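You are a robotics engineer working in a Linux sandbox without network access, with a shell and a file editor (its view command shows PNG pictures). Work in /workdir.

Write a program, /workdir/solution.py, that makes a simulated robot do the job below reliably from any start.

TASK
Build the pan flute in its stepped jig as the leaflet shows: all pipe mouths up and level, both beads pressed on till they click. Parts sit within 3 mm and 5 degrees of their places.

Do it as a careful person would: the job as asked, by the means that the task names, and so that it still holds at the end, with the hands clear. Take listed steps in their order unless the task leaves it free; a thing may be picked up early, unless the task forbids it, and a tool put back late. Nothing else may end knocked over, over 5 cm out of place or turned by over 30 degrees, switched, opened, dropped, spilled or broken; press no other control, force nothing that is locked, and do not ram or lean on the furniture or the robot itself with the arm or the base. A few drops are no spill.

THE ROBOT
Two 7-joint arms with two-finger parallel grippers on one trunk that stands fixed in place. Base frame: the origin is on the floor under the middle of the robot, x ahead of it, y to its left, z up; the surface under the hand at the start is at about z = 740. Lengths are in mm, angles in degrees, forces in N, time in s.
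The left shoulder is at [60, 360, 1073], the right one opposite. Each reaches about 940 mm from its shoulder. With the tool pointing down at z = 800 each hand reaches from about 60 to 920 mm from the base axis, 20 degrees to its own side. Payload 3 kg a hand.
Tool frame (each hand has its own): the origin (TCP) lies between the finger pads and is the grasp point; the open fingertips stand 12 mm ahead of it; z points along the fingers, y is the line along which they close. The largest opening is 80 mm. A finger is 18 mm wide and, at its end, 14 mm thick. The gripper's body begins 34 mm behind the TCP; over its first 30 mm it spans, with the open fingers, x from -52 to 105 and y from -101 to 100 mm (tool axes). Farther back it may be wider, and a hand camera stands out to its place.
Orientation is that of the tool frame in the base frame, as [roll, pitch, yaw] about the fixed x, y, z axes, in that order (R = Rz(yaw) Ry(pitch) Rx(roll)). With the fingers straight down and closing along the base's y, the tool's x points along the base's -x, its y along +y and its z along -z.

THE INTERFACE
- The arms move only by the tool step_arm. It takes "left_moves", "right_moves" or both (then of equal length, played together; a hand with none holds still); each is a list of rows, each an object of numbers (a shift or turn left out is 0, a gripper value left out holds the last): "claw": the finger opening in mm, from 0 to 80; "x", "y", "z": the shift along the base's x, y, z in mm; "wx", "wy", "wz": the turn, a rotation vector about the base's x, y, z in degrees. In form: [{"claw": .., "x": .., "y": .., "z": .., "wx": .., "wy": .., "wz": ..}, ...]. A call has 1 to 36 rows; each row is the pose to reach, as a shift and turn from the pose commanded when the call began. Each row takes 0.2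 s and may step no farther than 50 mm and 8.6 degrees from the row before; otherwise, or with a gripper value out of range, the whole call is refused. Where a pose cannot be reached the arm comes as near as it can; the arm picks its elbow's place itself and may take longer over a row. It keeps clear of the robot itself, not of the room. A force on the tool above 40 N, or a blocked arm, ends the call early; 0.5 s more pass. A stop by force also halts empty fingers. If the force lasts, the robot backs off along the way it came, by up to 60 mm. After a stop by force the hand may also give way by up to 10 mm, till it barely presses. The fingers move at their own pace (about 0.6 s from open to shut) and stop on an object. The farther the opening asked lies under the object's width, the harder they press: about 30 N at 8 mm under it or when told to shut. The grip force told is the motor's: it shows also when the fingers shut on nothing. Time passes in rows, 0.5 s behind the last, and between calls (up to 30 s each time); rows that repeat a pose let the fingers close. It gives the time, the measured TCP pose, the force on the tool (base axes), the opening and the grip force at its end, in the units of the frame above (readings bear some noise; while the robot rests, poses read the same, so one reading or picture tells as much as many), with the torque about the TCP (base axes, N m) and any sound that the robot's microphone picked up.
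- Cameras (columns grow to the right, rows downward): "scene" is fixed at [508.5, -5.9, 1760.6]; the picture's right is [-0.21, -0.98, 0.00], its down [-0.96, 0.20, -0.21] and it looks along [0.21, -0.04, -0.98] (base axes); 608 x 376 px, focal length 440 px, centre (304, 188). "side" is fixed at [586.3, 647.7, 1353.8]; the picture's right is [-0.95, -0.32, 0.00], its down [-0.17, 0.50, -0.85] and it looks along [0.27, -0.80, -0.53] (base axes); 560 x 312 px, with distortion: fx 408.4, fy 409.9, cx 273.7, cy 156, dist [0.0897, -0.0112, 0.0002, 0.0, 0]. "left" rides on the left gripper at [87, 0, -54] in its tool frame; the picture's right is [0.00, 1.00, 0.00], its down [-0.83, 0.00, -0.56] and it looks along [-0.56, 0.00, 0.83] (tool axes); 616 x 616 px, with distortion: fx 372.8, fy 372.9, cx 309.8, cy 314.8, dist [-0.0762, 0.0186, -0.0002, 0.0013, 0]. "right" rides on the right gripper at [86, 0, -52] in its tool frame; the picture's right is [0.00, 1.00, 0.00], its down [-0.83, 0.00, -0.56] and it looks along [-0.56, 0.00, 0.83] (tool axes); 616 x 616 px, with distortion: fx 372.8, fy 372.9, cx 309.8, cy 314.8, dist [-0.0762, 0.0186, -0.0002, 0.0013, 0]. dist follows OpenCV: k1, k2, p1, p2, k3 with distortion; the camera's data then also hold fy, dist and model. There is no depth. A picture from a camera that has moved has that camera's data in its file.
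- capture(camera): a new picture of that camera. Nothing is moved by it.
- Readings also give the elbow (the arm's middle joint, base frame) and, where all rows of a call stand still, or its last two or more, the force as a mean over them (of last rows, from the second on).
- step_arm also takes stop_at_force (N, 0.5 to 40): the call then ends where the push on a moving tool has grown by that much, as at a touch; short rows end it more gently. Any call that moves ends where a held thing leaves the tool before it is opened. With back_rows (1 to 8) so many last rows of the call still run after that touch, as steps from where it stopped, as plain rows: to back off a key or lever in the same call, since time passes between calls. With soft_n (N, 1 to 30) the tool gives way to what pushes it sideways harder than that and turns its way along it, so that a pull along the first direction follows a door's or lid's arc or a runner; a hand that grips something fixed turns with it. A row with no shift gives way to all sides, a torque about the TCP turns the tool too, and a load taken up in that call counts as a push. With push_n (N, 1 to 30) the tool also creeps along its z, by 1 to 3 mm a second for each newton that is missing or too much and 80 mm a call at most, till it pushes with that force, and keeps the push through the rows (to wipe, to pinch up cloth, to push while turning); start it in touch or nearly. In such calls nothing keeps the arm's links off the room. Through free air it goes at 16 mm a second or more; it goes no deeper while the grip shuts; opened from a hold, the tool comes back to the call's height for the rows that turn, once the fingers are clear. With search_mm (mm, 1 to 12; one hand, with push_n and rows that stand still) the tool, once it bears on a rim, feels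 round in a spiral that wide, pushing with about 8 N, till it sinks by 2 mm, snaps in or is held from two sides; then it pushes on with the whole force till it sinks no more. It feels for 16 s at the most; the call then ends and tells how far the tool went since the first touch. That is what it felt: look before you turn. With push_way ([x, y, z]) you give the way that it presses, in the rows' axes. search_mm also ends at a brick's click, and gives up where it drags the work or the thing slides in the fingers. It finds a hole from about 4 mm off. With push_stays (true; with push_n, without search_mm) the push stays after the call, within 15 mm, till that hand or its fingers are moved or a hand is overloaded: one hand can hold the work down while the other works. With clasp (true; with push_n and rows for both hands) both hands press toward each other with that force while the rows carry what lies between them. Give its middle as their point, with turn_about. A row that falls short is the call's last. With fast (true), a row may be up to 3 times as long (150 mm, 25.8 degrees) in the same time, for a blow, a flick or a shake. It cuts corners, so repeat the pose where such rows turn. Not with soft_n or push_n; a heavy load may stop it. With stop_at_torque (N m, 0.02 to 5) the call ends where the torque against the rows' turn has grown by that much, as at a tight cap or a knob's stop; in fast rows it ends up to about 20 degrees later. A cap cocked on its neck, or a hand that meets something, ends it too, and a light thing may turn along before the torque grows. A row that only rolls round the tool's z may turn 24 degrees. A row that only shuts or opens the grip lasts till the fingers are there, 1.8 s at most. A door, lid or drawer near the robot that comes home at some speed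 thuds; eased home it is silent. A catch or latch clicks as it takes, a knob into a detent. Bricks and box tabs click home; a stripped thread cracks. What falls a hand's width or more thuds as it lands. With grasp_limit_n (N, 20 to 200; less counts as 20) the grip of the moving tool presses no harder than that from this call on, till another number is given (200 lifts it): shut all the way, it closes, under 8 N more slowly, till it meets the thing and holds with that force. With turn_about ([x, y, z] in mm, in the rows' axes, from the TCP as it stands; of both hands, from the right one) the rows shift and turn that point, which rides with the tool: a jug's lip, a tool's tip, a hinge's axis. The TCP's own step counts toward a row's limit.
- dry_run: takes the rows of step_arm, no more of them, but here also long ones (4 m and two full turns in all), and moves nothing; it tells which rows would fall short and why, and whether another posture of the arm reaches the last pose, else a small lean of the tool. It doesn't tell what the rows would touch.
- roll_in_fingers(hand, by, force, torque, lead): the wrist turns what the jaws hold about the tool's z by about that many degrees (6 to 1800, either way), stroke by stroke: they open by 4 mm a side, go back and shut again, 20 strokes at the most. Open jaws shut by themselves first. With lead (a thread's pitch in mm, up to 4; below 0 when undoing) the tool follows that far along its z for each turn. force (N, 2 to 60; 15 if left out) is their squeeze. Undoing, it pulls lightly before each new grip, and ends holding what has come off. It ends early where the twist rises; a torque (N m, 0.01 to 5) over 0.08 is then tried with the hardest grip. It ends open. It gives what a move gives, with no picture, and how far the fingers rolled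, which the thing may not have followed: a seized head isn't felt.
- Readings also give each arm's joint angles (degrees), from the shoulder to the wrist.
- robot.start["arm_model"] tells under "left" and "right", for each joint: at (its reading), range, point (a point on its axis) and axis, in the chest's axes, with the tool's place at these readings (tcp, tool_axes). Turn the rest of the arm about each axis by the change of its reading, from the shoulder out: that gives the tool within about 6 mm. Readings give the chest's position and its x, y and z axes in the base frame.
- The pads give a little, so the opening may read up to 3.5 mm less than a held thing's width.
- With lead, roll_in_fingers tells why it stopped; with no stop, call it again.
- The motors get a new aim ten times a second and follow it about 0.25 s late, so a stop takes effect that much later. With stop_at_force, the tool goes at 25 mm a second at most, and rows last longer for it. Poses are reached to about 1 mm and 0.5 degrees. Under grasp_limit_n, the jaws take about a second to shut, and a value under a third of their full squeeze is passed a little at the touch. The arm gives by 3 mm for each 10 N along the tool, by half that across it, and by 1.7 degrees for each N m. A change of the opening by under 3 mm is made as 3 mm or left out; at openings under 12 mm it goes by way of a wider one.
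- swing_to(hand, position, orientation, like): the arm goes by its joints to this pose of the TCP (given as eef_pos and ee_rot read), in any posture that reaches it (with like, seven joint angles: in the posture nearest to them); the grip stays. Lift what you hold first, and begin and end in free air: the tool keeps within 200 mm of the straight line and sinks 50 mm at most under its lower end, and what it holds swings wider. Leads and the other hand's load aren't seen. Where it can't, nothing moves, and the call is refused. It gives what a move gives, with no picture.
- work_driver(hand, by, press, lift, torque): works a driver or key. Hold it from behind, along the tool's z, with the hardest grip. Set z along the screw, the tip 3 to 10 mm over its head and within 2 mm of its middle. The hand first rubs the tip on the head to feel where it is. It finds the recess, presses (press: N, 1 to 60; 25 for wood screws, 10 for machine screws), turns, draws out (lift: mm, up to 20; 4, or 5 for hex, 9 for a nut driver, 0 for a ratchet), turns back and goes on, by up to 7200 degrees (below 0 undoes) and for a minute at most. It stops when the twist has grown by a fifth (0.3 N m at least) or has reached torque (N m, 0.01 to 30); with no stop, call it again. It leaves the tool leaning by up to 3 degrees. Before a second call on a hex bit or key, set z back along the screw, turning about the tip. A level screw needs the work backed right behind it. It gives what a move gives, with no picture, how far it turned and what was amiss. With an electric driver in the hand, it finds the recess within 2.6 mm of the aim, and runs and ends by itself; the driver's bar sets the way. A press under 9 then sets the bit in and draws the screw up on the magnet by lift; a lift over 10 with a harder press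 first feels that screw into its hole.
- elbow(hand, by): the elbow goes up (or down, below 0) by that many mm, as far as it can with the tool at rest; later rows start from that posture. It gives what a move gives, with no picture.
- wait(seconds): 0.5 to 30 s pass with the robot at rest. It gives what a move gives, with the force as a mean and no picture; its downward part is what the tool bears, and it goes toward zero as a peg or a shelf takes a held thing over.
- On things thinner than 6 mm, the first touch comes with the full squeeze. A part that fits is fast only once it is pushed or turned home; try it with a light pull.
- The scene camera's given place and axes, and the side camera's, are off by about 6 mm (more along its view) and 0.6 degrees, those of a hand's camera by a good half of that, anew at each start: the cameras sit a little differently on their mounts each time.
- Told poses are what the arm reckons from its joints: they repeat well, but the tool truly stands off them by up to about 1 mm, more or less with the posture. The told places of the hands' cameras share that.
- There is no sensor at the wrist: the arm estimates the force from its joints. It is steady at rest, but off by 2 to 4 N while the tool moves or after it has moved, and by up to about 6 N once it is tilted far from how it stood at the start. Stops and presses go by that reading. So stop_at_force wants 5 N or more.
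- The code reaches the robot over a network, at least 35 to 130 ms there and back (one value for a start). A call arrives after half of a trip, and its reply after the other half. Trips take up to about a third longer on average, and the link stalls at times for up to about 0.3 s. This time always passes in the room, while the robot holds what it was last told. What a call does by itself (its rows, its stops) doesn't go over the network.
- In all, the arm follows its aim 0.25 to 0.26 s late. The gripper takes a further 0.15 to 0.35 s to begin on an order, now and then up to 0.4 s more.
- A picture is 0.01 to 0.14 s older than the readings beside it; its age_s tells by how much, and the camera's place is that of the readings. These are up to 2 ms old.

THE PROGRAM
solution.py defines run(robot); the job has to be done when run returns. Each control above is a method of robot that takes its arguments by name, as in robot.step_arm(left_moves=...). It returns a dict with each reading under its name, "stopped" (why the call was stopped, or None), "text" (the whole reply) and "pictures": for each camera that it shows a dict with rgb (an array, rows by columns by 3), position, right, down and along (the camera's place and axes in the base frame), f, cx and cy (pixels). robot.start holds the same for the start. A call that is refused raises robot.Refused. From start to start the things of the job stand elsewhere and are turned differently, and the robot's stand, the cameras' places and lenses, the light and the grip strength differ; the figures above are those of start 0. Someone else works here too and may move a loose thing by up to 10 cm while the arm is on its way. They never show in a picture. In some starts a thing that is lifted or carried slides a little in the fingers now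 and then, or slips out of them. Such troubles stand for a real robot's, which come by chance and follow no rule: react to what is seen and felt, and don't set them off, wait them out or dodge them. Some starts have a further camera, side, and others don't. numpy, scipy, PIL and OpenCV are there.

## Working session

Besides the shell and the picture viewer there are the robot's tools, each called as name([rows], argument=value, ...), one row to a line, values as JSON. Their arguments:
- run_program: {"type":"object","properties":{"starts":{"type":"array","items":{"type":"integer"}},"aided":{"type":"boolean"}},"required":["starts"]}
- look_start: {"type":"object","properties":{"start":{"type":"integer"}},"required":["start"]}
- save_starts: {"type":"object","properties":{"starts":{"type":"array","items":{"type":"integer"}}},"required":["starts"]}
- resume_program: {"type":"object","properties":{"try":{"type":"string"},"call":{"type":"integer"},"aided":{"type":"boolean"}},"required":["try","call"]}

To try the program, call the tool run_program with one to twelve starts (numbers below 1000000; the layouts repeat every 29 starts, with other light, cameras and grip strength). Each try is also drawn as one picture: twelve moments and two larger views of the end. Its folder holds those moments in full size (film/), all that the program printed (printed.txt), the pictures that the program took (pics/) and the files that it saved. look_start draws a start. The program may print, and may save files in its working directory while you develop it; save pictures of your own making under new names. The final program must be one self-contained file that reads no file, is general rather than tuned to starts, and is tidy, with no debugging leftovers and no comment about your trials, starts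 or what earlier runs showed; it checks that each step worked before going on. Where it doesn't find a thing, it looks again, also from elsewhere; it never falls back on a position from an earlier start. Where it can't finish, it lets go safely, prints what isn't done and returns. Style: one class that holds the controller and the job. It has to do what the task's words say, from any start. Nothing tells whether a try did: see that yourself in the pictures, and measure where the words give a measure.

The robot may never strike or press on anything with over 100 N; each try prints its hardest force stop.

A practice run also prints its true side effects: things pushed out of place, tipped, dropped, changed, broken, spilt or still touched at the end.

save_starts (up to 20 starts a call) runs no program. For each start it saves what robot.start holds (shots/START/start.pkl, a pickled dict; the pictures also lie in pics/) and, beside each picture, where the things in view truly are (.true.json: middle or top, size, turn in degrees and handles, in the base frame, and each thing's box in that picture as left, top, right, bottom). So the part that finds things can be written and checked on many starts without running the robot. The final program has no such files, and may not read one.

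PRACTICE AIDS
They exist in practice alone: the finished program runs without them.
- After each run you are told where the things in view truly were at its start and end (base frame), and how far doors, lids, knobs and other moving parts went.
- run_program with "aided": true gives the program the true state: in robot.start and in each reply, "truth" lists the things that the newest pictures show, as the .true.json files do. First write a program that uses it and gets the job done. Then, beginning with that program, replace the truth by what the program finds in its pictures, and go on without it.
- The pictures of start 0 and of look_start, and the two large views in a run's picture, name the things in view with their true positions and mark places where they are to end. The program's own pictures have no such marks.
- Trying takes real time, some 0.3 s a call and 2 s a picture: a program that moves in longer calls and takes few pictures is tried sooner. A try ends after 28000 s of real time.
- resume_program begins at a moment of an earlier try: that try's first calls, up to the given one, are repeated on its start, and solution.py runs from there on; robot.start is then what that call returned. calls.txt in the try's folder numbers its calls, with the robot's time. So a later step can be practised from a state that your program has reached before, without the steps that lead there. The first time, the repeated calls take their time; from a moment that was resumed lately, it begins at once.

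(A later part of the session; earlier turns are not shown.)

View /workdir/v/scenes0.png

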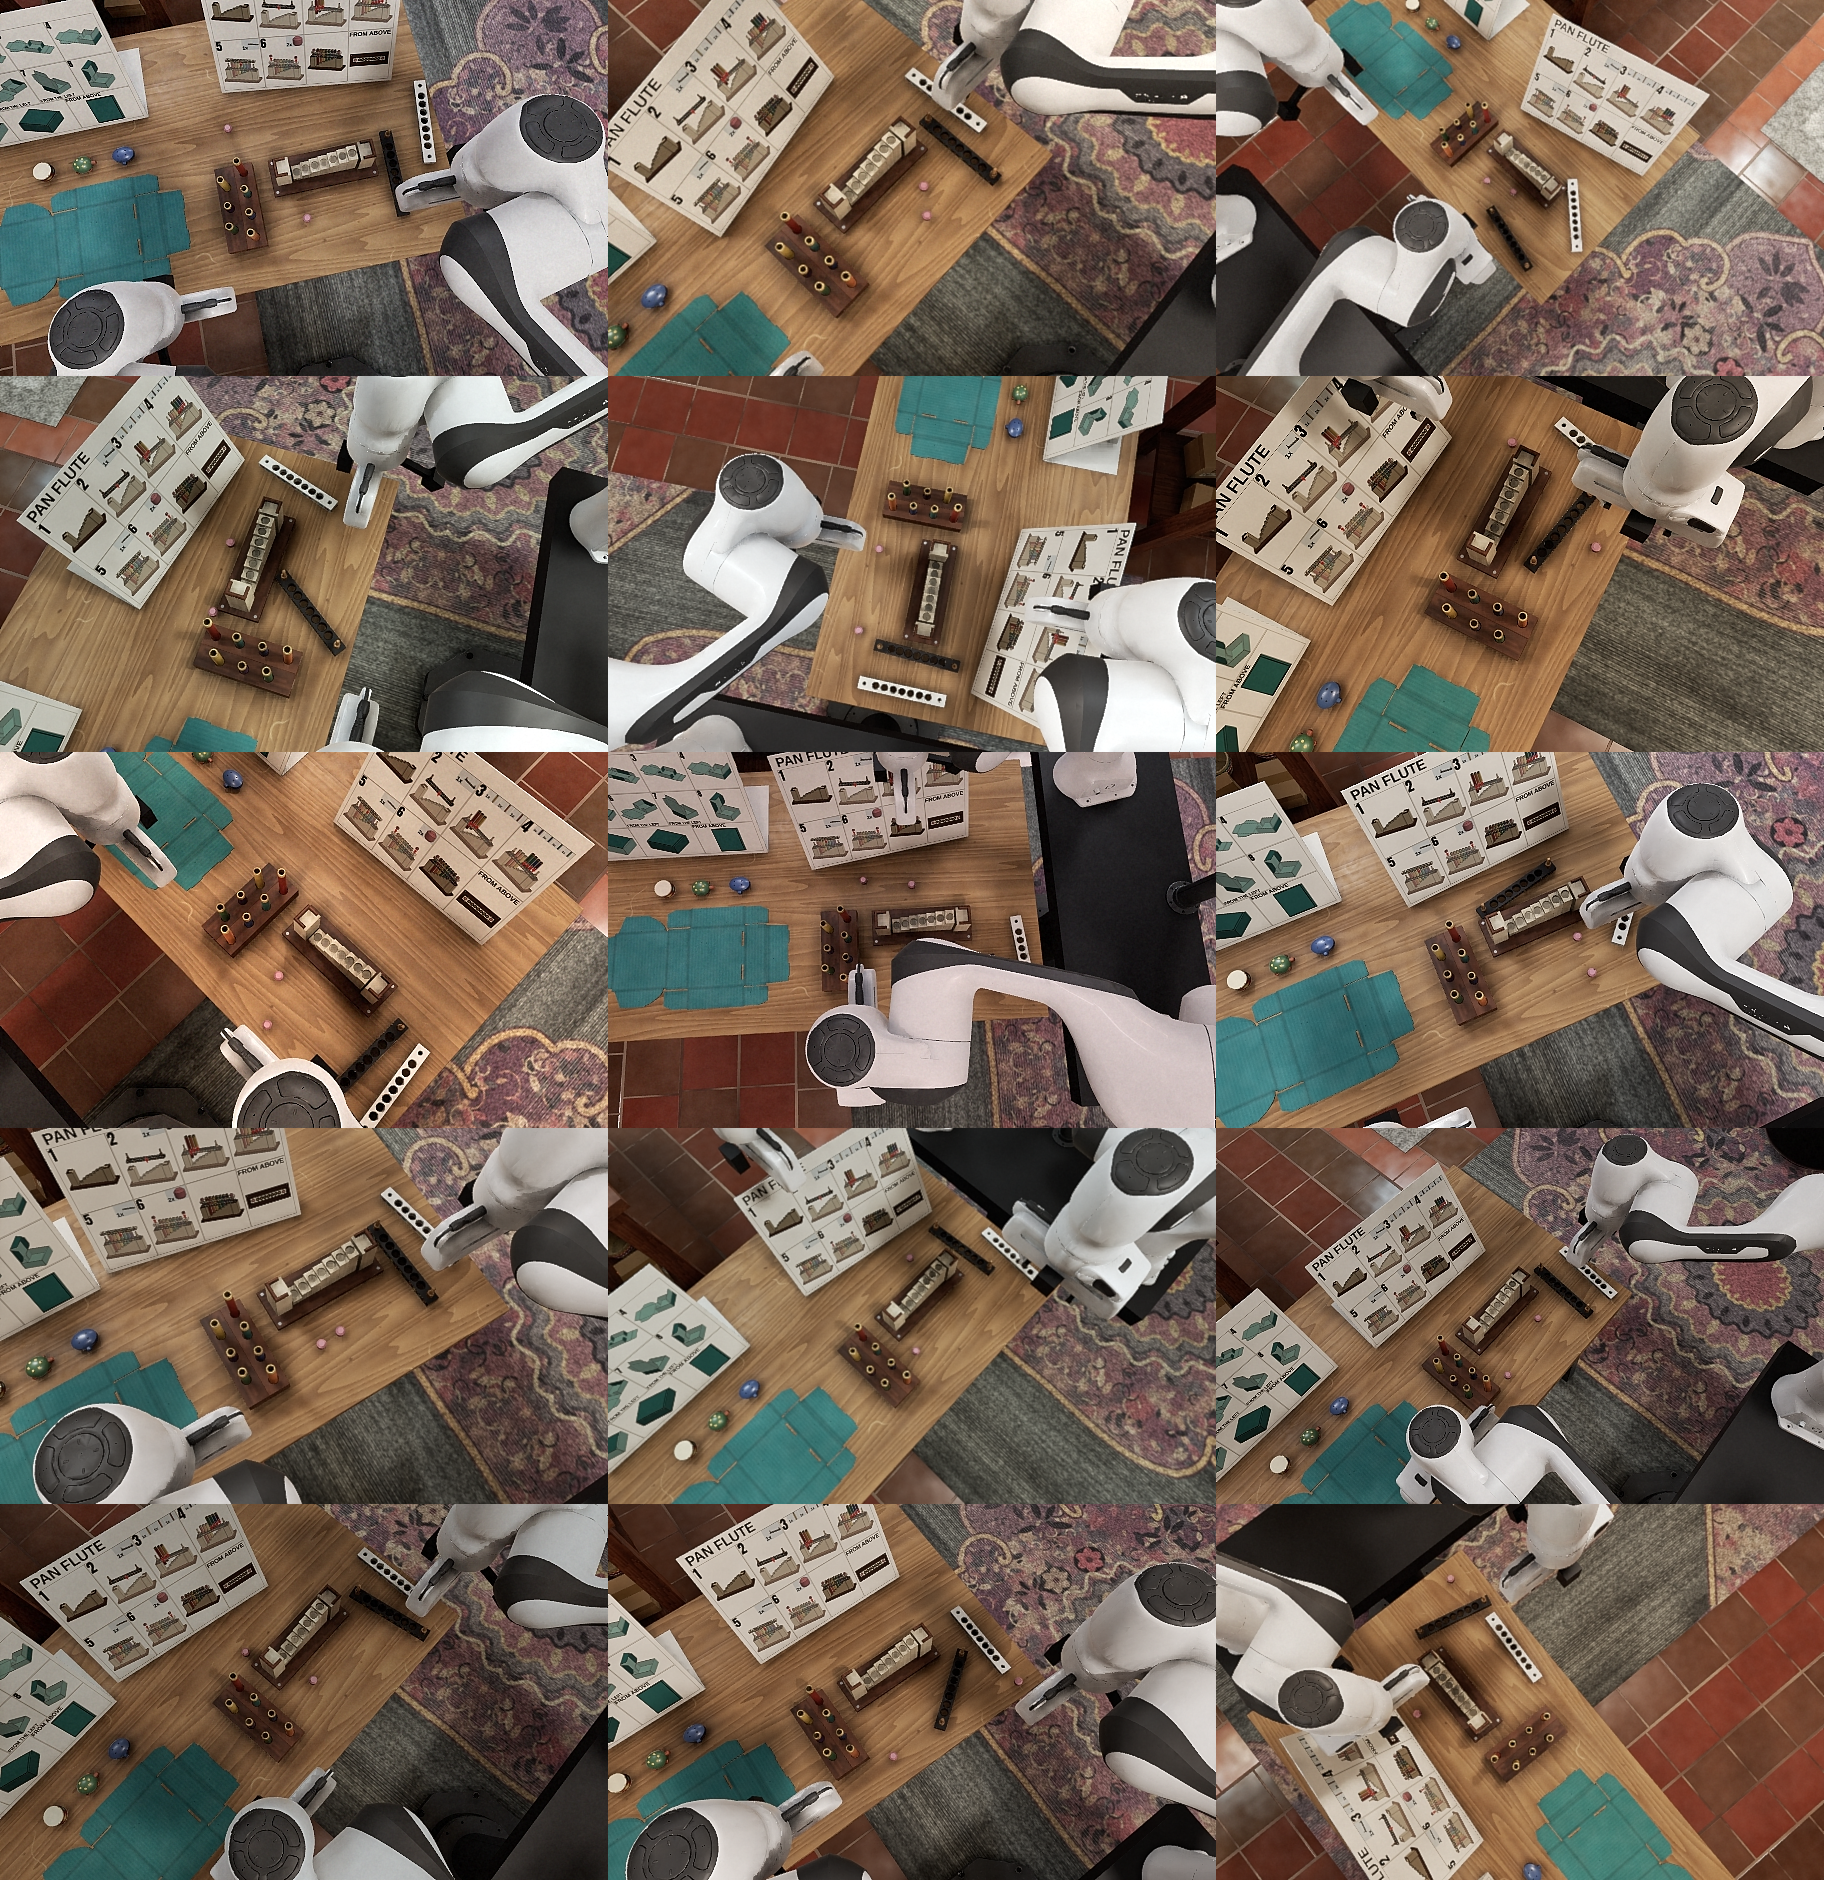

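View /workdir/v/scenes1.png

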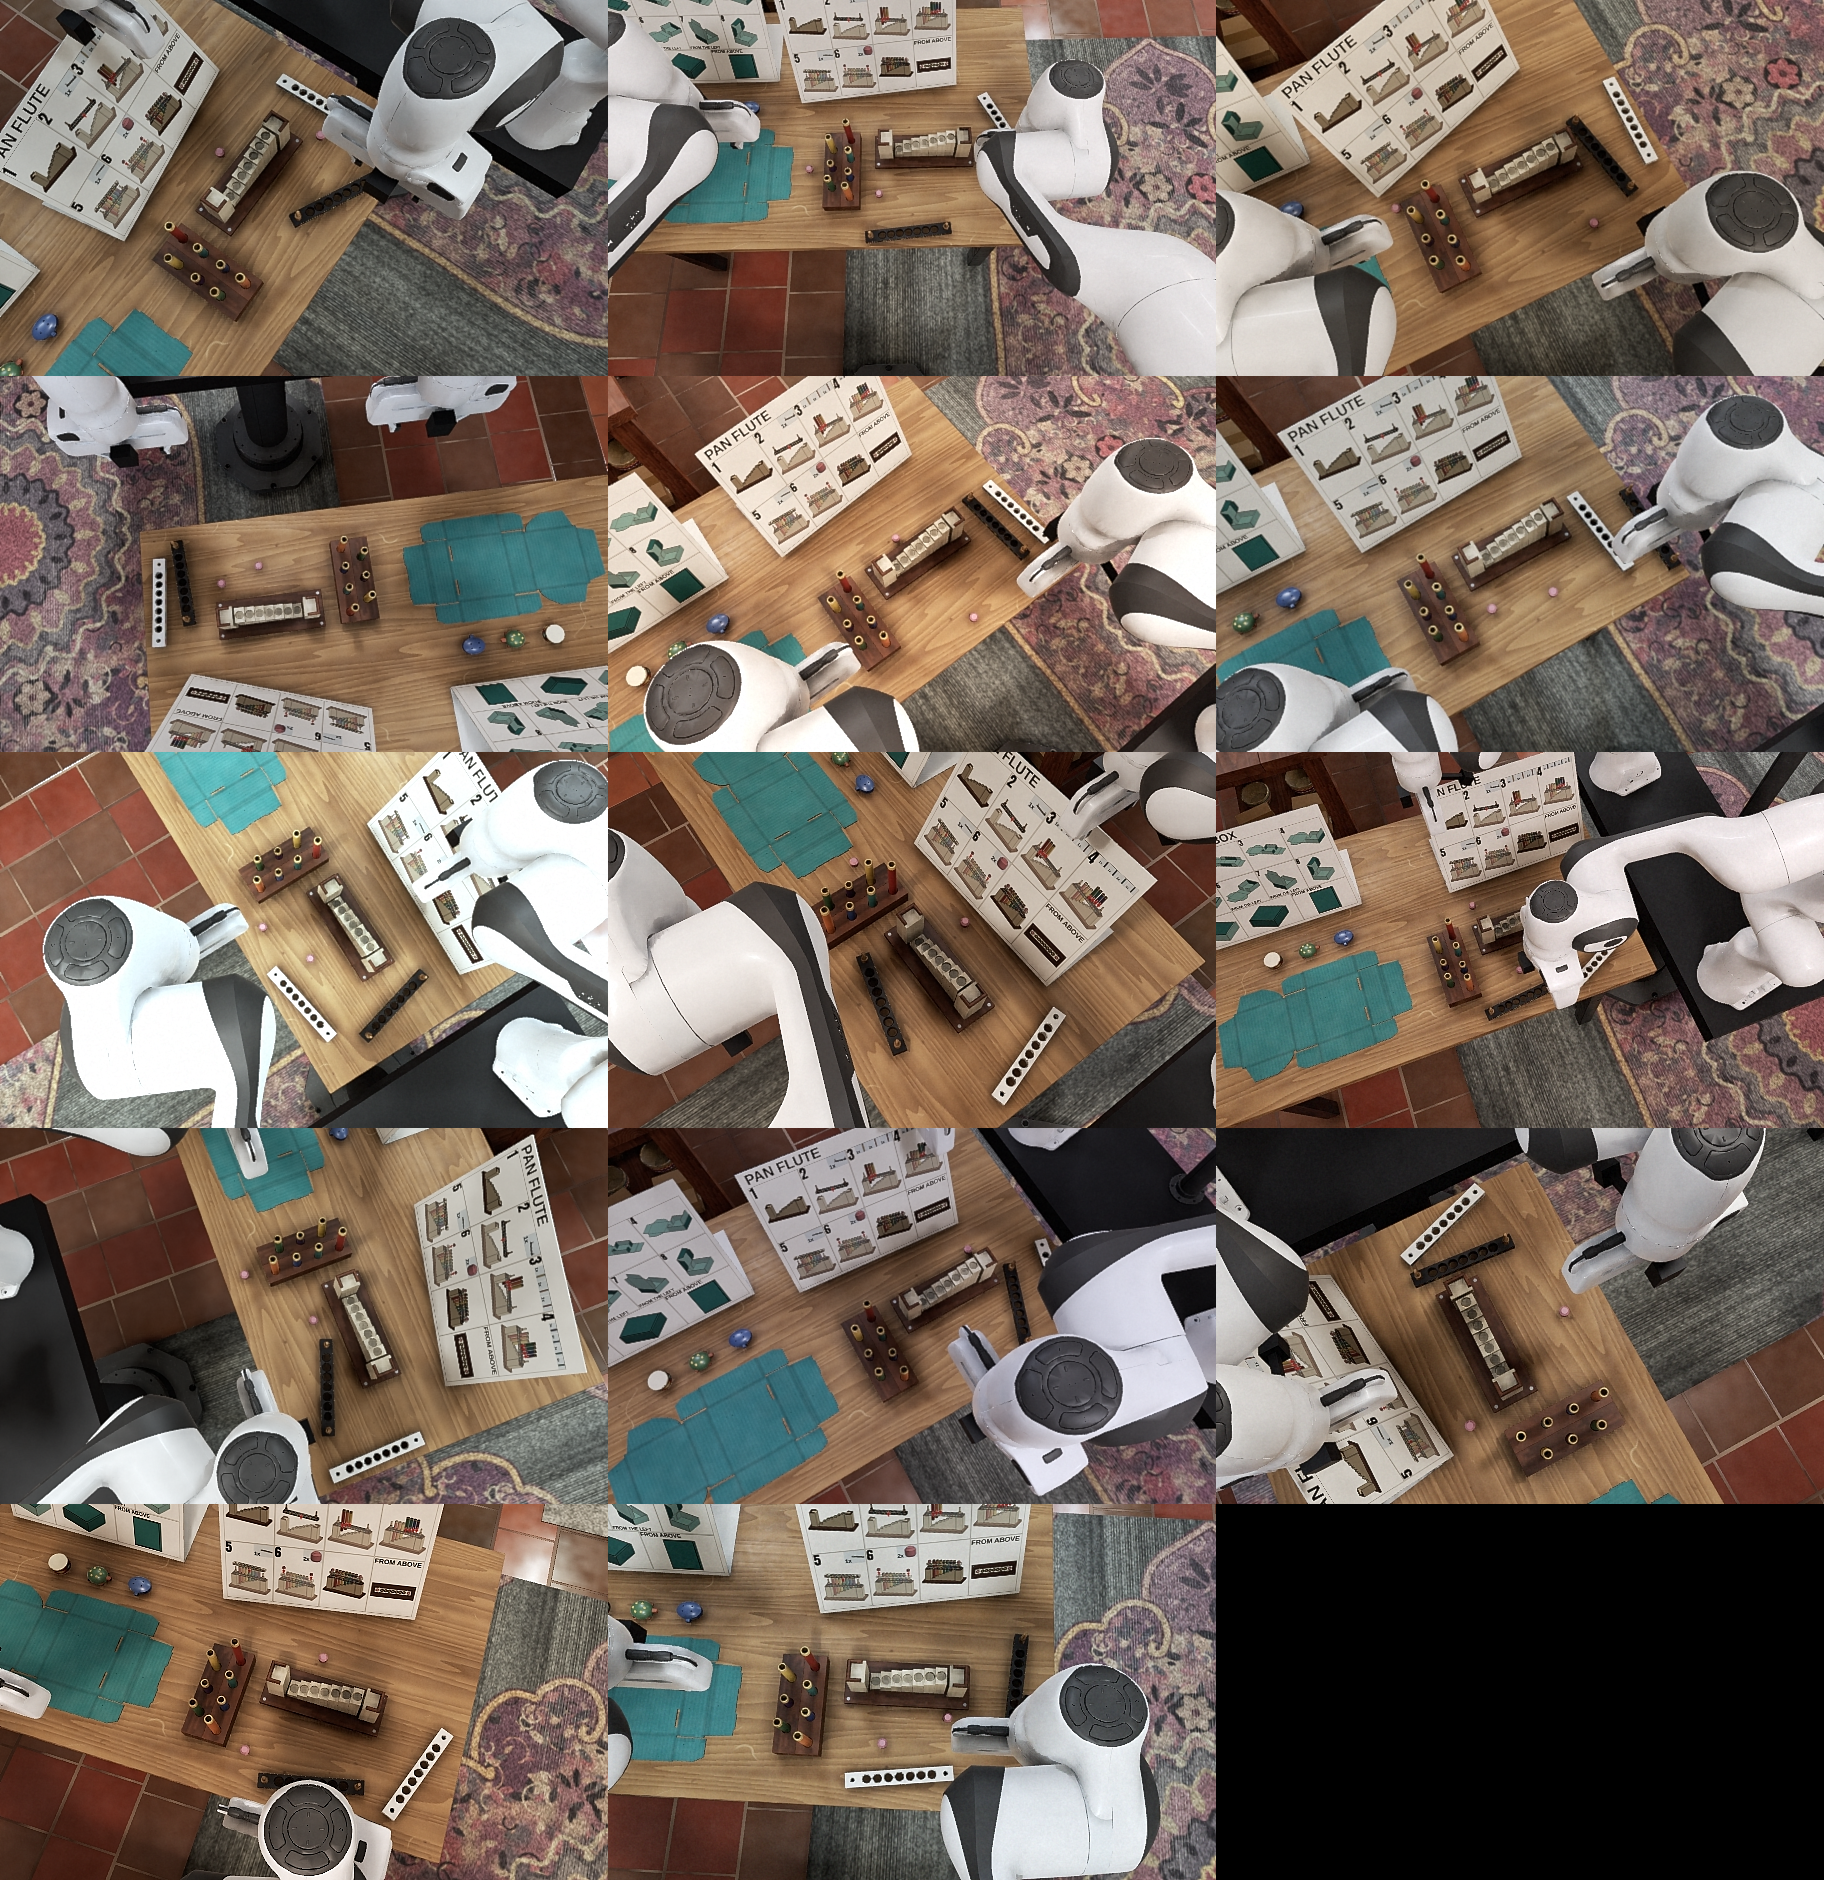

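```bash
cd /workdir; cat > dev/summ.py <<'E'
import json,glob,pickle
for s in range(29):
    th={}
    for f in glob.glob(f'shots/{s}/pics/*.true.json'):
        for t in json.load(open(f))['things']:
            th[(t['name'],tuple(t.get('centre',t.get('top',[]))))]=t
    o=[]
    for (n,c),t in sorted(th.items()):
        if n=='flute pipe':
            if t['size'][2]==135: o.append(f"P135 {c[:2]} {t['yaw']}")
        elif 'flute' in n or 'bead' in n: o.append(f"{n[:3]} {tuple(int(x) for x in c[:2])} {int(t['yaw']) if 'bar' in n else ''}")
        elif 'teal' not in n: o.append(f"{n} {c} {t.get('size')} {t.get('yaw')}")
    print(s,' | '.join(o))
E
python3 dev/summ.py
```

```text
0 P135 (785.0, 98.0) -90.0 | loc (656, -24)  | loc (910, 118)  | peg (719, -247) -2 | upp (827, -349) -8
1 P135 (785.0, 148.0) -90.0 | loc (624, -51)  | loc (671, -92)  | peg (672, -205) 0 | upp (770, -269) -177
2 P135 (785.0, 48.0) -90.0 | loc (658, -77)  | loc (690, -155)  | peg (588, -242) -102 | upp (767, -328) 47
3 P135 (785.0, 148.0) -90.0 | loc (816, 98)  | loc (837, -61)  | peg (626, 35) -36 | upp (745, -251) 161
4 P135 (698.0, -85.0) -180.0 | leaflet (495.0, -327.0, 873.0) [420.0, 193.0, 265.0] 172.0 | loc (390, 86)  | loc (595, 80)  | peg (359, -63) -93 | upp (271, -44) -91
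5 P135 (698.0, -85.0) 180.0 | leaflet (611.0, -358.0, 873.0) [420.0, 193.0, 265.0] 175.0 | loc (368, -122)  | loc (496, 127)  | peg (493, 50) 167 | upp (312, 43) -107
6 P135 (785.0, 148.0) -90.0 | loc (566, -24)  | loc (652, 30)  | peg (658, -214) 178 | upp (650, -288) 5
7 P135 (698.0, 15.0) 180.0 | leaflet (600.0, -258.0, 873.0) [420.0, 193.0, 265.0] -170.0 | loc (534, -72)  | loc (657, -91)  | peg (439, 153) 12 | upp (267, 129) -84
8 P135 (785.0, 98.0) -90.0 | loc (602, -143)  | loc (688, -149)  | peg (847, -71) 103 | upp (714, -293) -42
9 P135 (785.0, 98.0) -90.0 | loc (652, -18)  | loc (655, -64)  | peg (716, -251) -177 | upp (769, -332) 10
10 P135 (698.0, 15.0) 180.0 | leaflet (500.0, -243.0, 873.0) [420.0, 193.0, 265.0] 171.0 | loc (455, -59)  | loc (628, 127)  | peg (339, 22) -86 | upp (261, 136) -94
11 P135 (835.0, 148.0) -90.0 | loc (676, 83)  | loc (720, -94)  | peg (721, -206) 175 | upp (705, -298) -7
12 P135 (835.0, 148.0) -90.0 | loc (728, 21)  | loc (890, 74)  | peg (701, -223) 8 | upp (751, -301) 0
13 P135 (835.0, 48.0) -90.0 | loc (604, -372)  | loc (634, -20)  | peg (685, -228) 127 | upp (746, -364) 0
14 P135 (698.0, -85.0) -180.0 | leaflet (623.0, -324.0, 873.0) [420.0, 193.0, 265.0] 176.0 | loc (266, 106)  | loc (489, -177)  | peg (350, 49) -103 | upp (510, 120) -3
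15 P135 (698.0, -85.0) 180.0 | leaflet (581.0, -323.0, 873.0) [420.0, 193.0, 265.0] -169.0 | loc (360, 3)  | loc (511, -146)  | peg (454, 109) -27 | upp (298, -42) -89
16 P135 (785.0, 48.0) -90.0 | loc (651, -20)  | loc (721, 157)  | peg (552, -92) 95 | upp (832, -342) -153
17 P135 (785.0, 48.0) -90.0 | loc (603, -221)  | loc (809, 128)  | peg (726, -305) 11 | upp (770, -398) -3
18 P135 (835.0, 148.0) -90.0 | loc (695, -51)  | loc (726, -143)  | peg (713, -235) 5 | upp (753, -294) 176
19 P135 (785.0, 98.0) -90.0 | loc (570, -95)  | loc (831, -67)  | peg (715, -279) 4 | upp (714, -346) -175
20 P135 (785.0, 198.0) -90.0 | loc (632, -8)  | loc (664, 120)  | peg (654, -268) -2 | upp (701, -169) 4
21 P135 (698.0, -185.0) -180.0 | leaflet (492.0, -425.0, 873.0) [420.0, 193.0, 265.0] 178.0 | loc (502, -46)  | loc (624, 9)  | peg (308, -152) 104 | upp (425, 27) -170
22 P135 (748.0, -35.0) -180.0 | leaflet (626.0, -255.0, 873.0) [420.0, 193.0, 265.0] -177.0 | loc (614, -121)  | loc (865, -14)  | peg (575, 115) 166 | upp (331, -53) -74
23 P135 (698.0, 15.0) 180.0 | leaflet (458.0, -231.0, 873.0) [420.0, 193.0, 265.0] -179.0 | loc (560, 156)  | loc (618, -67)  | peg (579, 231) -175 | upp (351, 199) -153
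24 P135 (785.0, 98.0) -90.0 | loc (567, 122)  | loc (674, -31)  | peg (649, -177) -110 | upp (693, -351) 1
25 P135 (698.0, -85.0) -180.0 | leaflet (597.0, -315.0, 873.0) [420.0, 193.0, 265.0] 176.0 | loc (412, -130)  | loc (566, 76)  | peg (386, 46) -112 | upp (276, 35) -106
26 P135 (698.0, 15.0) 180.0 | leaflet (480.0, -235.0, 873.0) [420.0, 193.0, 265.0] -171.0 | loc (531, 193)  | loc (639, -58)  | peg (351, 68) -94 | upp (266, 67) -70
27 P135 (785.0, -2.0) -90.0 | loc (617, -64)  | loc (851, -159)  | peg (591, -210) 103 | upp (672, -406) -21
28 P135 (785.0, 48.0) -90.0 | loc (644, -93)  | loc (701, -218)  | peg (779, -354) -6 | upp (581, -129) 97
```

look_start(start=4)

```text
clock: 0.0
left_eef_pos: [545.6, 168.8, 1042.1]
left_ee_rot: [180.0, 0.0, 180.0]
left_wrist_force: [0.0, 0.0, 0.0]
left_moment: [0.0, 0.0, 0.0]
left_finger_gap: 80.0
left_finger_force: 0.1
left_joint angles: [14.2, -2.6, 7.2, 126.1, 0.4, 56.5, 21.2]
left_elbow: [123.2, 333.1, 1392.2]
right_eef_pos: [480.5, -288.3, 1127.6]
right_ee_rot: [-179.9, -0.1, -179.8]
right_wrist_force: [0.0, 0.0, 0.0]
right_moment: [0.0, 0.0, 0.0]
right_finger_gap: 80.0
right_finger_force: 0.0
right_joint angles: [4.7, -23.3, 4.4, 134.3, 1.8, 69.1, 7.9]
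right_elbow: [9.9, -358.2, 1396.2]
chest position: [0.1, -0.1, 1073.1]
chest axes: [[1.0, 0.0, 0.0], [0.0, 1.0, 0.0], [0.0, 0.0, 1.0]]
pictures: runs/003_start4/pics/000_scene.png, runs/003_start4/pics/000_right.png, runs/003_start4/pics/000_left.png, runs/003_start4/pics/000_side.png
```

```bash
cd /workdir; python3 -c "
from PIL import Image
a=Image.open('shots/22/pics/000_scene.png').crop((290,0,570,240)).resize((1120,960),Image.LANCZOS); a.save('v/a.png')
"; cat shots/4/pics/000_scene.true.json | python3 -m json.tool | grep -A25 leaflet | tr -d ' \n'
```

```text
"name":"leaflet","centre":[495.0,-327.0,873.0],"size":[420.0,193.0,265.0],"yaw":172.0,"tilt":0,"foot_top_z":[740.0,1005.0],"box":[363,147,528,352]}]}
```

View /workdir/runs/003_start4/pics/000_left.png

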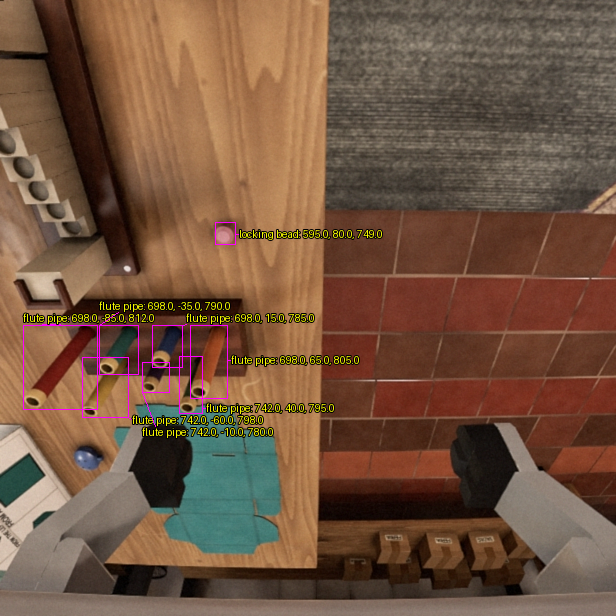

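View /workdir/v/a.png

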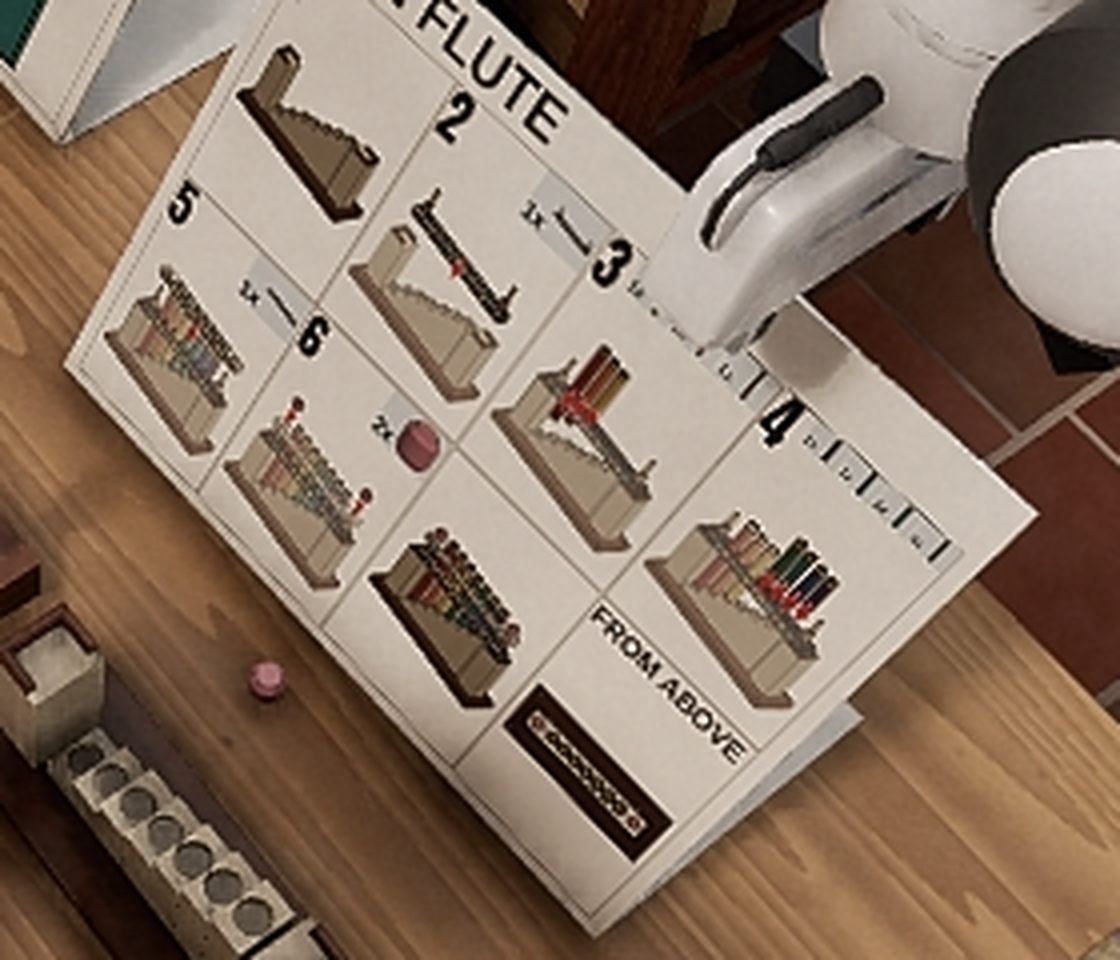

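```bash
cd /workdir; cat > dev/xlib.py <<'E'
import numpy as np, pickle, time
from scipy.spatial.transform import Rotation as Rot
R0=np.diag([-1.,1,-1])
def Rz(a): return Rot.from_euler('z',a,degrees=True).as_matrix()
def Ry(a): return Rot.from_euler('y',a,degrees=True).as_matrix()
def ori(yaw,tilt=0): return Rz(yaw)@Ry(-tilt)@R0
class X:
    def __init__(s,robot):
        s.r=robot; s.last=robot.start; s.shots=[]
        s.cmd={h:s.pose(h) for h in('left','right')}
    def pose(s,h):
        return np.array(s.last[h+'_eef_pos']),Rot.from_euler('xyz',s.last[h+'_ee_rot'],degrees=True).as_matrix()
    def move(s,h,p,R=None,claw=None,step=40,hold=1,**kw):
        p0,Ra=s.cmd[h]; p=np.array(p,float); R=Ra if R is None else R
        w=Rot.from_matrix(R@Ra.T).as_rotvec(degrees=True); d=p-p0
        n=int(max(1,np.ceil(np.linalg.norm(d)/step),np.ceil(np.linalg.norm(w)/8)))
        rows=[]
        for i in list(range(1,n+1))+[n]*hold:
            a=i/n; row=dict(zip(('x','y','z','wx','wy','wz'),map(float,np.r_[d*a,w*a])))
            if claw is not None: row['claw']=claw
            rows.append(row)
        t=time.time()
        s.last=s.r.step_arm(**{h+'_moves':rows},**kw)
        s.cmd[h]=(p,R)
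        q,Q=s.pose(h)
        print('move',h,p.round(1),'err',(q-p).round(1),Rot.from_matrix(Q@R.T).as_rotvec(degrees=True).round(2),'F',s.last[h+'_wrist_force'],s.last[h+'_joint angles'],s.last['stopped'],list(s.last.get('pictures',{})),'t',s.last['clock'],round(time.time()-t,1))
        if s.last['stopped']: s.cmd[h]=(q,Q)
        return s.last
    def snap(s,h,tag=''):
        t=time.time()
        r=s.r.capture(camera=h)
        s.shots.append(dict(tag=tag,cam=h,pic=r['pictures'][h],r={k:v for k,v in r.items() if k!='pictures'}))
        print('snap',len(s.shots)-1,tag,round(time.time()-t,1))
        return r
    def view(s,h,target,dist,yaw,tilt=0,tag=''):
        R=ori(yaw,tilt); cam=np.array(target)-R@np.array([-.56,0,.83])*dist
        s.move(h,cam-R@np.array([86,0,-53.]),R,hold=3); return s.snap(h,tag)
    def save(s): pickle.dump(s.shots,open('shots.pkl','wb'))
E
cat > solution.py <<'E'
import sys,os
sys.path.insert(0,'/workdir/dev')
from xlib import *
def run(robot):
    print(os.getcwd(), [a for a in dir(robot) if not a.startswith('_')])
    x=X(robot)
    h='left'
    x.move('right',[400,-480,1200])
    r=x.view(h,[600,-290,880],260,-90,20,'leaflet')
    print(r['text']); print(x.last['text'])
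    x.view(h,[400,-290,880],260,-90,20,'leaflet')
    x.view(h,[530,-15,800],270,-90,0,'jig')
    x.view(h,[530,-15,800],230,-90,0,'jig')
    x.view(h,[530,-15,800],230,-45,0,'jig')
    x.view(h,[530,-15,800],230,0,0,'jig')
    x.view(h,[530,-15,800],230,0,-30,'jig')
    x.view(h,[450,-15,820],160,0,-30,'jig')
    x.view(h,[450,-15,820],160,-90,0,'jig')
    x.view(h,[620,-15,820],160,-90,0,'jig')
    x.view(h,[359,-63,760],220,-20,-10,'pbar')
    x.view(h,[271,-44,750],220,-20,-30,'ubar')
    x.view(h,[390,86,750],150,-20,0,'bead')
    x.view(h,[390,86,750],150,-20,-30,'bead')
    x.view(h,[700,-10,850],200,-20,0,'rack')
    x.save()
E
```

```text
(no output)
```

run_program(starts=[4], aided=true)

```text
start 4: the program ran to its end; ended at 41 s after 31 calls; force stops 0; side effects: none; picture: runs/004_start4/film.png
truly, at the start (base frame, mm): pegged flute bar middle [359.0, -63.0, 767.0], turned -93.0 degrees; upper flute bar middle [271.0, -44.0, 747.0], turned -91.0 degrees; flute pipe middle [698.0, -85.0, 812.0], turned -180.0 degrees; flute pipe middle [698.0, 65.0, 805.0], turned 180.0 degrees; flute pipe middle [742.0, -60.0, 798.0], turned 180.0 degrees; flute pipe middle [742.0, 40.0, 795.0], turned 180.0 degrees; flute pipe middle [698.0, -35.0, 790.0], turned 180.0 degrees; flute pipe middle [698.0, 15.0, 785.0], turned 180.0 degrees; flute pipe middle [742.0, -10.0, 780.0], turned 180.0 degrees; locking bead middle [390.0, 86.0, 749.0], turned -65.0 degrees; locking bead middle [595.0, 80.0, 749.0], turned -51.0 degrees; leaflet middle [495.0, -327.0, 873.0], turned 172.0 degrees
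truly, at the end (base frame, mm): pegged flute bar middle [359.0, -63.0, 767.0], turned -93.0 degrees; upper flute bar middle [271.0, -44.0, 747.0], turned -91.0 degrees; flute pipe middle [698.0, -85.0, 812.0], turned -180.0 degrees; flute pipe middle [698.0, 65.0, 805.0], turned 180.0 degrees; flute pipe middle [742.0, -60.0, 798.0], turned 180.0 degrees; flute pipe middle [742.0, 40.0, 795.0], turned 180.0 degrees; flute pipe middle [698.0, -35.0, 790.0], turned 180.0 degrees; flute pipe middle [698.0, 15.0, 785.0], turned 180.0 degrees; flute pipe middle [742.0, -10.0, 780.0], turned 180.0 degrees; locking bead middle [390.0, 86.0, 749.0], turned -65.0 degrees; locking bead middle [595.0, 80.0, 749.0], turned -51.0 degrees; teal gift box inner wall middle [879.0, -15.0, 741.0], turned to -0.0 degrees (shut 90.0, open 0.0); teal gift box wall top middle [907.0, -15.0, 741.0], turned to -0.0 degrees (shut 90.0, open 0.0); teal gift box front wall middle [936.0, -15.0, 741.0], turned to -0.0 degrees (shut 90.0, open 0.0); teal gift box left front ear middle [936.0, 87.0, 741.0], turned to -0.0 degrees (shut 90.0, open 0.0); teal gift box right front ear middle [936.0, -117.0, 741.0], turned to -0.0 degrees (shut 90.0, open 0.0)
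truly, parts that move: teal gift box inner wall turns from 90 (shut) to 0 (open) degrees: -0 at the start, -0 to -0 on the way, -0 at the end; teal gift box right front ear turns from 90 (shut) to 0 (open) degrees: -0 at the start, -0 to -0 on the way, -0 at the end; teal gift box wall top turns from 90 (shut) to 0 (open) degrees: -0 at the start, -0 to -0 on the way, -0 at the end; teal gift box front wall turns from 90 (shut) to 0 (open) degrees: -0 at the start, -0 to -0 on the way, -0 at the end; teal gift box left front ear turns from 90 (shut) to 0 (open) degrees: -0 at the start, -0 to -0 on the way, -0 at the end
s allow a turn about the tool's z of: [180.0, -180.0]
chest position: [0.1, -0.1, 1073.1]
chest axes: [[1.0, 0.0, 0.0], [0.0, 1.0, 0.0], [0.0, 0.0, 1.0]]
move left [ 400.  -178.3 1012.6] err [0.2 0.4 0.1] [-0.    0.19  0.23] F [-0.1, 0.2, -0.6] [24.9, 13.8, 32.4, 117.8, 7.1, 34.2, -39.6] None [] t 8.2 1.7
snap 1 leaflet 0.9
move left [530.   50.2 971.1] err [-0.3 -0.   0.1] [0.2 0.1 0.2] F [-0.1, -0.9, 0.2] [12.8, 10.1, 21.1, 122.1, -5.0, 48.7, -52.9] None [] t 10.9 1.9
snap 2 jig 1.2
move left [530.   27.8 937.9] err [ 0.  -0.1  0.5] [0.2 0.1 0.2] F [-0.2, -0.1, -0.3] [14.8, 15.3, 21.0, 120.6, -7.8, 45.5, -49.1] None [] t 12.6 1.2
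snap 3 jig 0.9
move left [499.7  15.3 937.9] err [-0.2 -0.3 -0.1] [0.07 0.07 0.  ] F [1.6, 0.5, -0.8] [21.2, 12.4, 17.2, 124.3, -5.3, 43.9, -3.2] None [] t 15.2 1.6
snap 4 jig 0.9
move left [487.2 -15.  937.9] err [ 0.  -0.2  0.2] [-0.  -0.   0.1] F [0.0, 0.4, -0.9] [28.2, 13.6, 13.4, 122.3, -4.4, 44.6, 44.4] None [] t 17.7 1.7
snap 5 jig 1.0
move left [561.9 -15.  940.8] err [-0.2  0.  -0.1] [-0.17 -0.    0.1 ] F [-1.1, -0.7, -0.9] [21.1, 38.1, 14.2, 82.1, 7.9, 85.8, 32.0] None [] t 19.9 1.5
snap 6 jig 0.9
move left [486.8 -15.  890.9] err [-0.3  0.1  0.1] [-0.17 -0.    0.1 ] F [-1.5, 1.8, -0.4] [22.0, 31.0, 15.7, 102.3, 10.3, 72.2, 32.1] None [] t 21.8 1.2
snap 7 jig 0.9
move left [450.  -11.4 899.8] err [ 0.4  0.1 -0.2] [-0.   0.   0.1] F [-1.1, -1.0, 0.2] [16.6, 14.8, 26.8, 129.3, -10.8, 37.9, -38.7] None [] t 25.5 2.8
snap 8 jig 1.2
move left [620.  -11.4 899.8] err [0.1 0.4 0. ] [-0.   0.   0.1] F [-0.7, -0.2, 0.2] [15.3, 34.4, 21.0, 98.0, -15.2, 50.4, -47.2] None [] t 27.9 1.8
snap 9 jig 1.0
move left [345.7 -58.2 894.1] err [-0.   0.3  0.1] [ 0.09 -0.03 -0.02] F [0.6, 0.6, -1.9] [33.1, 13.3, 21.2, 129.8, 1.0, 46.1, 33.4] None [] t 31.0 2.4
snap 10 pbar 1.1
move left [301.6 -55.1 880.8] err [-0.5 -0.1  0.6] [-0.1  -0.28 -0.1 ] F [-0.6, 0.2, -0.1] [31.4, 20.0, 23.5, 122.6, 9.8, 64.0, 29.1] None [] t 33.0 1.4
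snap 11 ubar 0.9
move left [391.9  85.3 821.5] err [-0.3  0.2  0.6] [-0.16 -0.15  0.1 ] F [-0.2, -1.0, 0.3] [26.2, 11.5, 12.0, 150.3, -7.5, 18.4, 25.2] None [] t 35.3 1.8
snap 12 bead 1.0
move left [425.2  73.2 810.9] err [-0.   0.   0.6] [ 0.   0.  -0.1] F [-1.4, 1.4, 0.1] [21.2, 27.6, 14.4, 121.8, 1.3, 60.4, 14.7] None [] t 37.5 1.6
snap 13 bead 1.4
move left [675.6  -1.1 963. ] err [ 0.3 -0.1  0.2] [ 0.14  0.38 -0.1 ] F [-1.6, -0.4, 0.5] [22.5, 35.9, 10.3, 83.1, -6.7, 62.0, 13.9] None [] t 40.4 2.2
snap 14 rack 1.0
```

```bash
cd /workdir; ls runs/004_start4 runs/004_start4/pics | head -40; head -40 runs/004_start4/printed.txt | cut -c1-400; head -5 runs/004_start4/calls.txt
```

```text
runs/004_start4:
calls.txt
film
film.png
pics
printed.txt
shots.pkl
solution.py

runs/004_start4/pics:
000_left.json
000_left.png
000_right.json
000_right.png
000_scene.json
000_scene.png
000_side.json
000_side.png
004_left.json
004_left.png
006_left.json
006_left.png
009_left.json
009_left.png
011_left.json
011_left.png
013_left.json
013_left.png
016_left.json
016_left.png
018_left.json
018_left.png
020_left.json
020_left.png
023_left.json
023_left.png
025_left.json
025_left.png
028_left.json
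028_left.png
/workdir/runs/004_start4 ['Refused', 'start']
move right [ 400. -480. 1200.] err [-0.7 -0.2  0.4] [ 0.1  0.  -0.1] F [0.1, 1.6, 0.2] [-4.2, -36.9, -11.4, 133.6, -6.9, 82.9, -12.7] None [] t 2.0 1.5
move left [ 600.  -178.3 1012.6] err [0.  0.2 0. ] [-0.    0.19  0.23] F [1.0, -0.5, -1.2] [23.3, 37.2, 25.0, 81.7, 0.1, 50.2, -47.9] None [] t 5.6 2.5
snap 0 leaflet 1.5
taken
clock: 5.6
left_eef_pos: [600.0, -178.1, 1012.6]
left_ee_rot: [-179.8, 20.0, 90.3]
left_wrist_force: [1.0, -0.5, -1.2]
left_mean force: [1.06, -1.15, -1.08]
left_moment: [-0.04, 0.21, 0.03]
left_finger_gap: 80.0
left_finger_force: 0.0
left_joint angles: [23.3, 37.2, 25.0, 81.7, 0.1, 50.2, -47.9]
left_elbow: [275.9, 229.0, 1279.9]
right_eef_pos: [399.8, -479.7, 1200.0]
right_ee_rot: [-180.0, -0.2, -179.8]
right_wrist_force: [-1.1, 0.4, -0.2]
right_mean force: [-1.19, 0.42, -0.23]
right_moment: [0.09, -0.01, -0.09]
right_finger_gap: 80.0
right_finger_force: 0.1
right_joint angles: [-4.2, -36.8, -11.3, 133.6, -6.9, 82.9, -12.6]
right_elbow: [-66.0, -367.0, 1374.0]
left joints allow a turn about the tool's z of: [180.0, -180.0]
chest position: [0.1, -0.1, 1073.1]
chest axes: [[1.0, 0.0, 0.0], [0.0, 1.0, 0.0], [0.0, 0.0, 1.0]]
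move left [ 400.  -178.3 1012.6] err [0.2 0.4 0.1] [-0.    0.19  0.23] F [-0.1, 0.2, -0.6] [24.9, 13.8, 32.4, 117.8, 7.1, 34.2, -39.6] None [] t 8.2 1.7
snap 1 leaflet 0.9
move left [530.   50.2 971.1] err [-0.3 -0.   0.1] [0.2 0.1 0.2] F [-0.1, -0.9, 0.2] [12.8, 10.1, 21.1, 122.1, -5.0, 48.7, -52.9] None [] t 10.9 1.9
snap 2 jig 1.2
move left [530.   27.8 937.9] err [ 0.  -0.1  0.5] [0.2 0.1 0.2] F [-0.2, -0.1, -0.3] [14.8, 15.3, 21.0, 120.6, -7.8, 45.5, -49.1] None [] t 12.6 1.2
snap 3 jig 0.9
move left [499.7  15.3 937.9] err [-0.2 -0.3 -0.1] [0.07 0.07 0.  ] F [1.6, 0.5, -0.8] [21.2, 12.4, 17.2, 124.3, -5.3, 43.9, -3.2] None [] t 15.2 1.6
snap 4 jig 0.9
move left [487.2 -15.  937.9] err [ 0.  -0.2  0.2] [-0.  -0.   0.1] F [0.0, 0.4, -0.9] [28.2, 13.6, 13.4, 122.3, -4.4, 44.6, 44.4] None [] t 17.7 1.7
snap 5 jig 1.0
move left [561.9 -15.  940.8] err [-0.2  0.  -0.1] [-0.17 -0.    0.1 ] F [-1.1, -0.7, -0.9] [21.1, 38.1, 14.2, 82.1, 7.9, 85.8, 32.0] None [] t 19.9 1.5
snap 6 jig 0.9
move left [486.8 -15.  890.9] err [-0.3  0.1  0.1] [-0.17 -0.    0.1 ] F [-1.5, 1.8, -0.4] [22.0, 31.0, 15.7, 102.3, 10.3, 72.2, 32.1] None [] t 21.8 1.2
1 2.0 s step_arm
2 5.6 s step_arm
3 5.7 s capture
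4 8.2 s step_arm
5 8.3 s capture
```

```bash
cd /workdir; cat > dev/mont.py <<'E'
import sys,pickle,numpy as np,cv2
def mont(imgs,cols,out,scale=1):
    h=max(i.shape[0] for i in imgs); w=max(i.shape[1] for i in imgs)
    rows=(len(imgs)+cols-1)//cols
    M=np.zeros((rows*h,cols*w,3),np.uint8)
    for k,i in enumerate(imgs): M[(k//cols)*h:(k//cols)*h+i.shape[0],(k%cols)*w:(k%cols)*w+i.shape[1]]=i
    if scale!=1: M=cv2.resize(M,None,fx=scale,fy=scale,interpolation=cv2.INTER_CUBIC if scale>1 else cv2.INTER_AREA)
    cv2.imwrite(out,M[...,::-1])
if __name__=='__main__':
    S=pickle.load(open(sys.argv[1],'rb'))
    idx=[int(a) for a in sys.argv[3].split(',')]
    mont([np.ascontiguousarray(S[i]['pic']['rgb']) for i in idx],int(sys.argv[4]),sys.argv[2],float(sys.argv[5]) if len(sys.argv)>5 else 1)
E
python3 - <<'E'
import sys;sys.path.insert(0,'dev')
from mont import *
S=pickle.load(open('runs/004_start4/shots.pkl','rb'))
mont([S[i]['pic']['rgb'][::-1,::-1] for i in (0,1)],2,'v/a.png',1.4)
mont([S[i]['pic']['rgb'] for i in (3,4,6,7,8,9)],3,'v/b.png',1)
mont([S[i]['pic']['rgb'] for i in (10,11,12,13,14,2)],3,'v/c.png',1)
E
```

```text
(no output)
```

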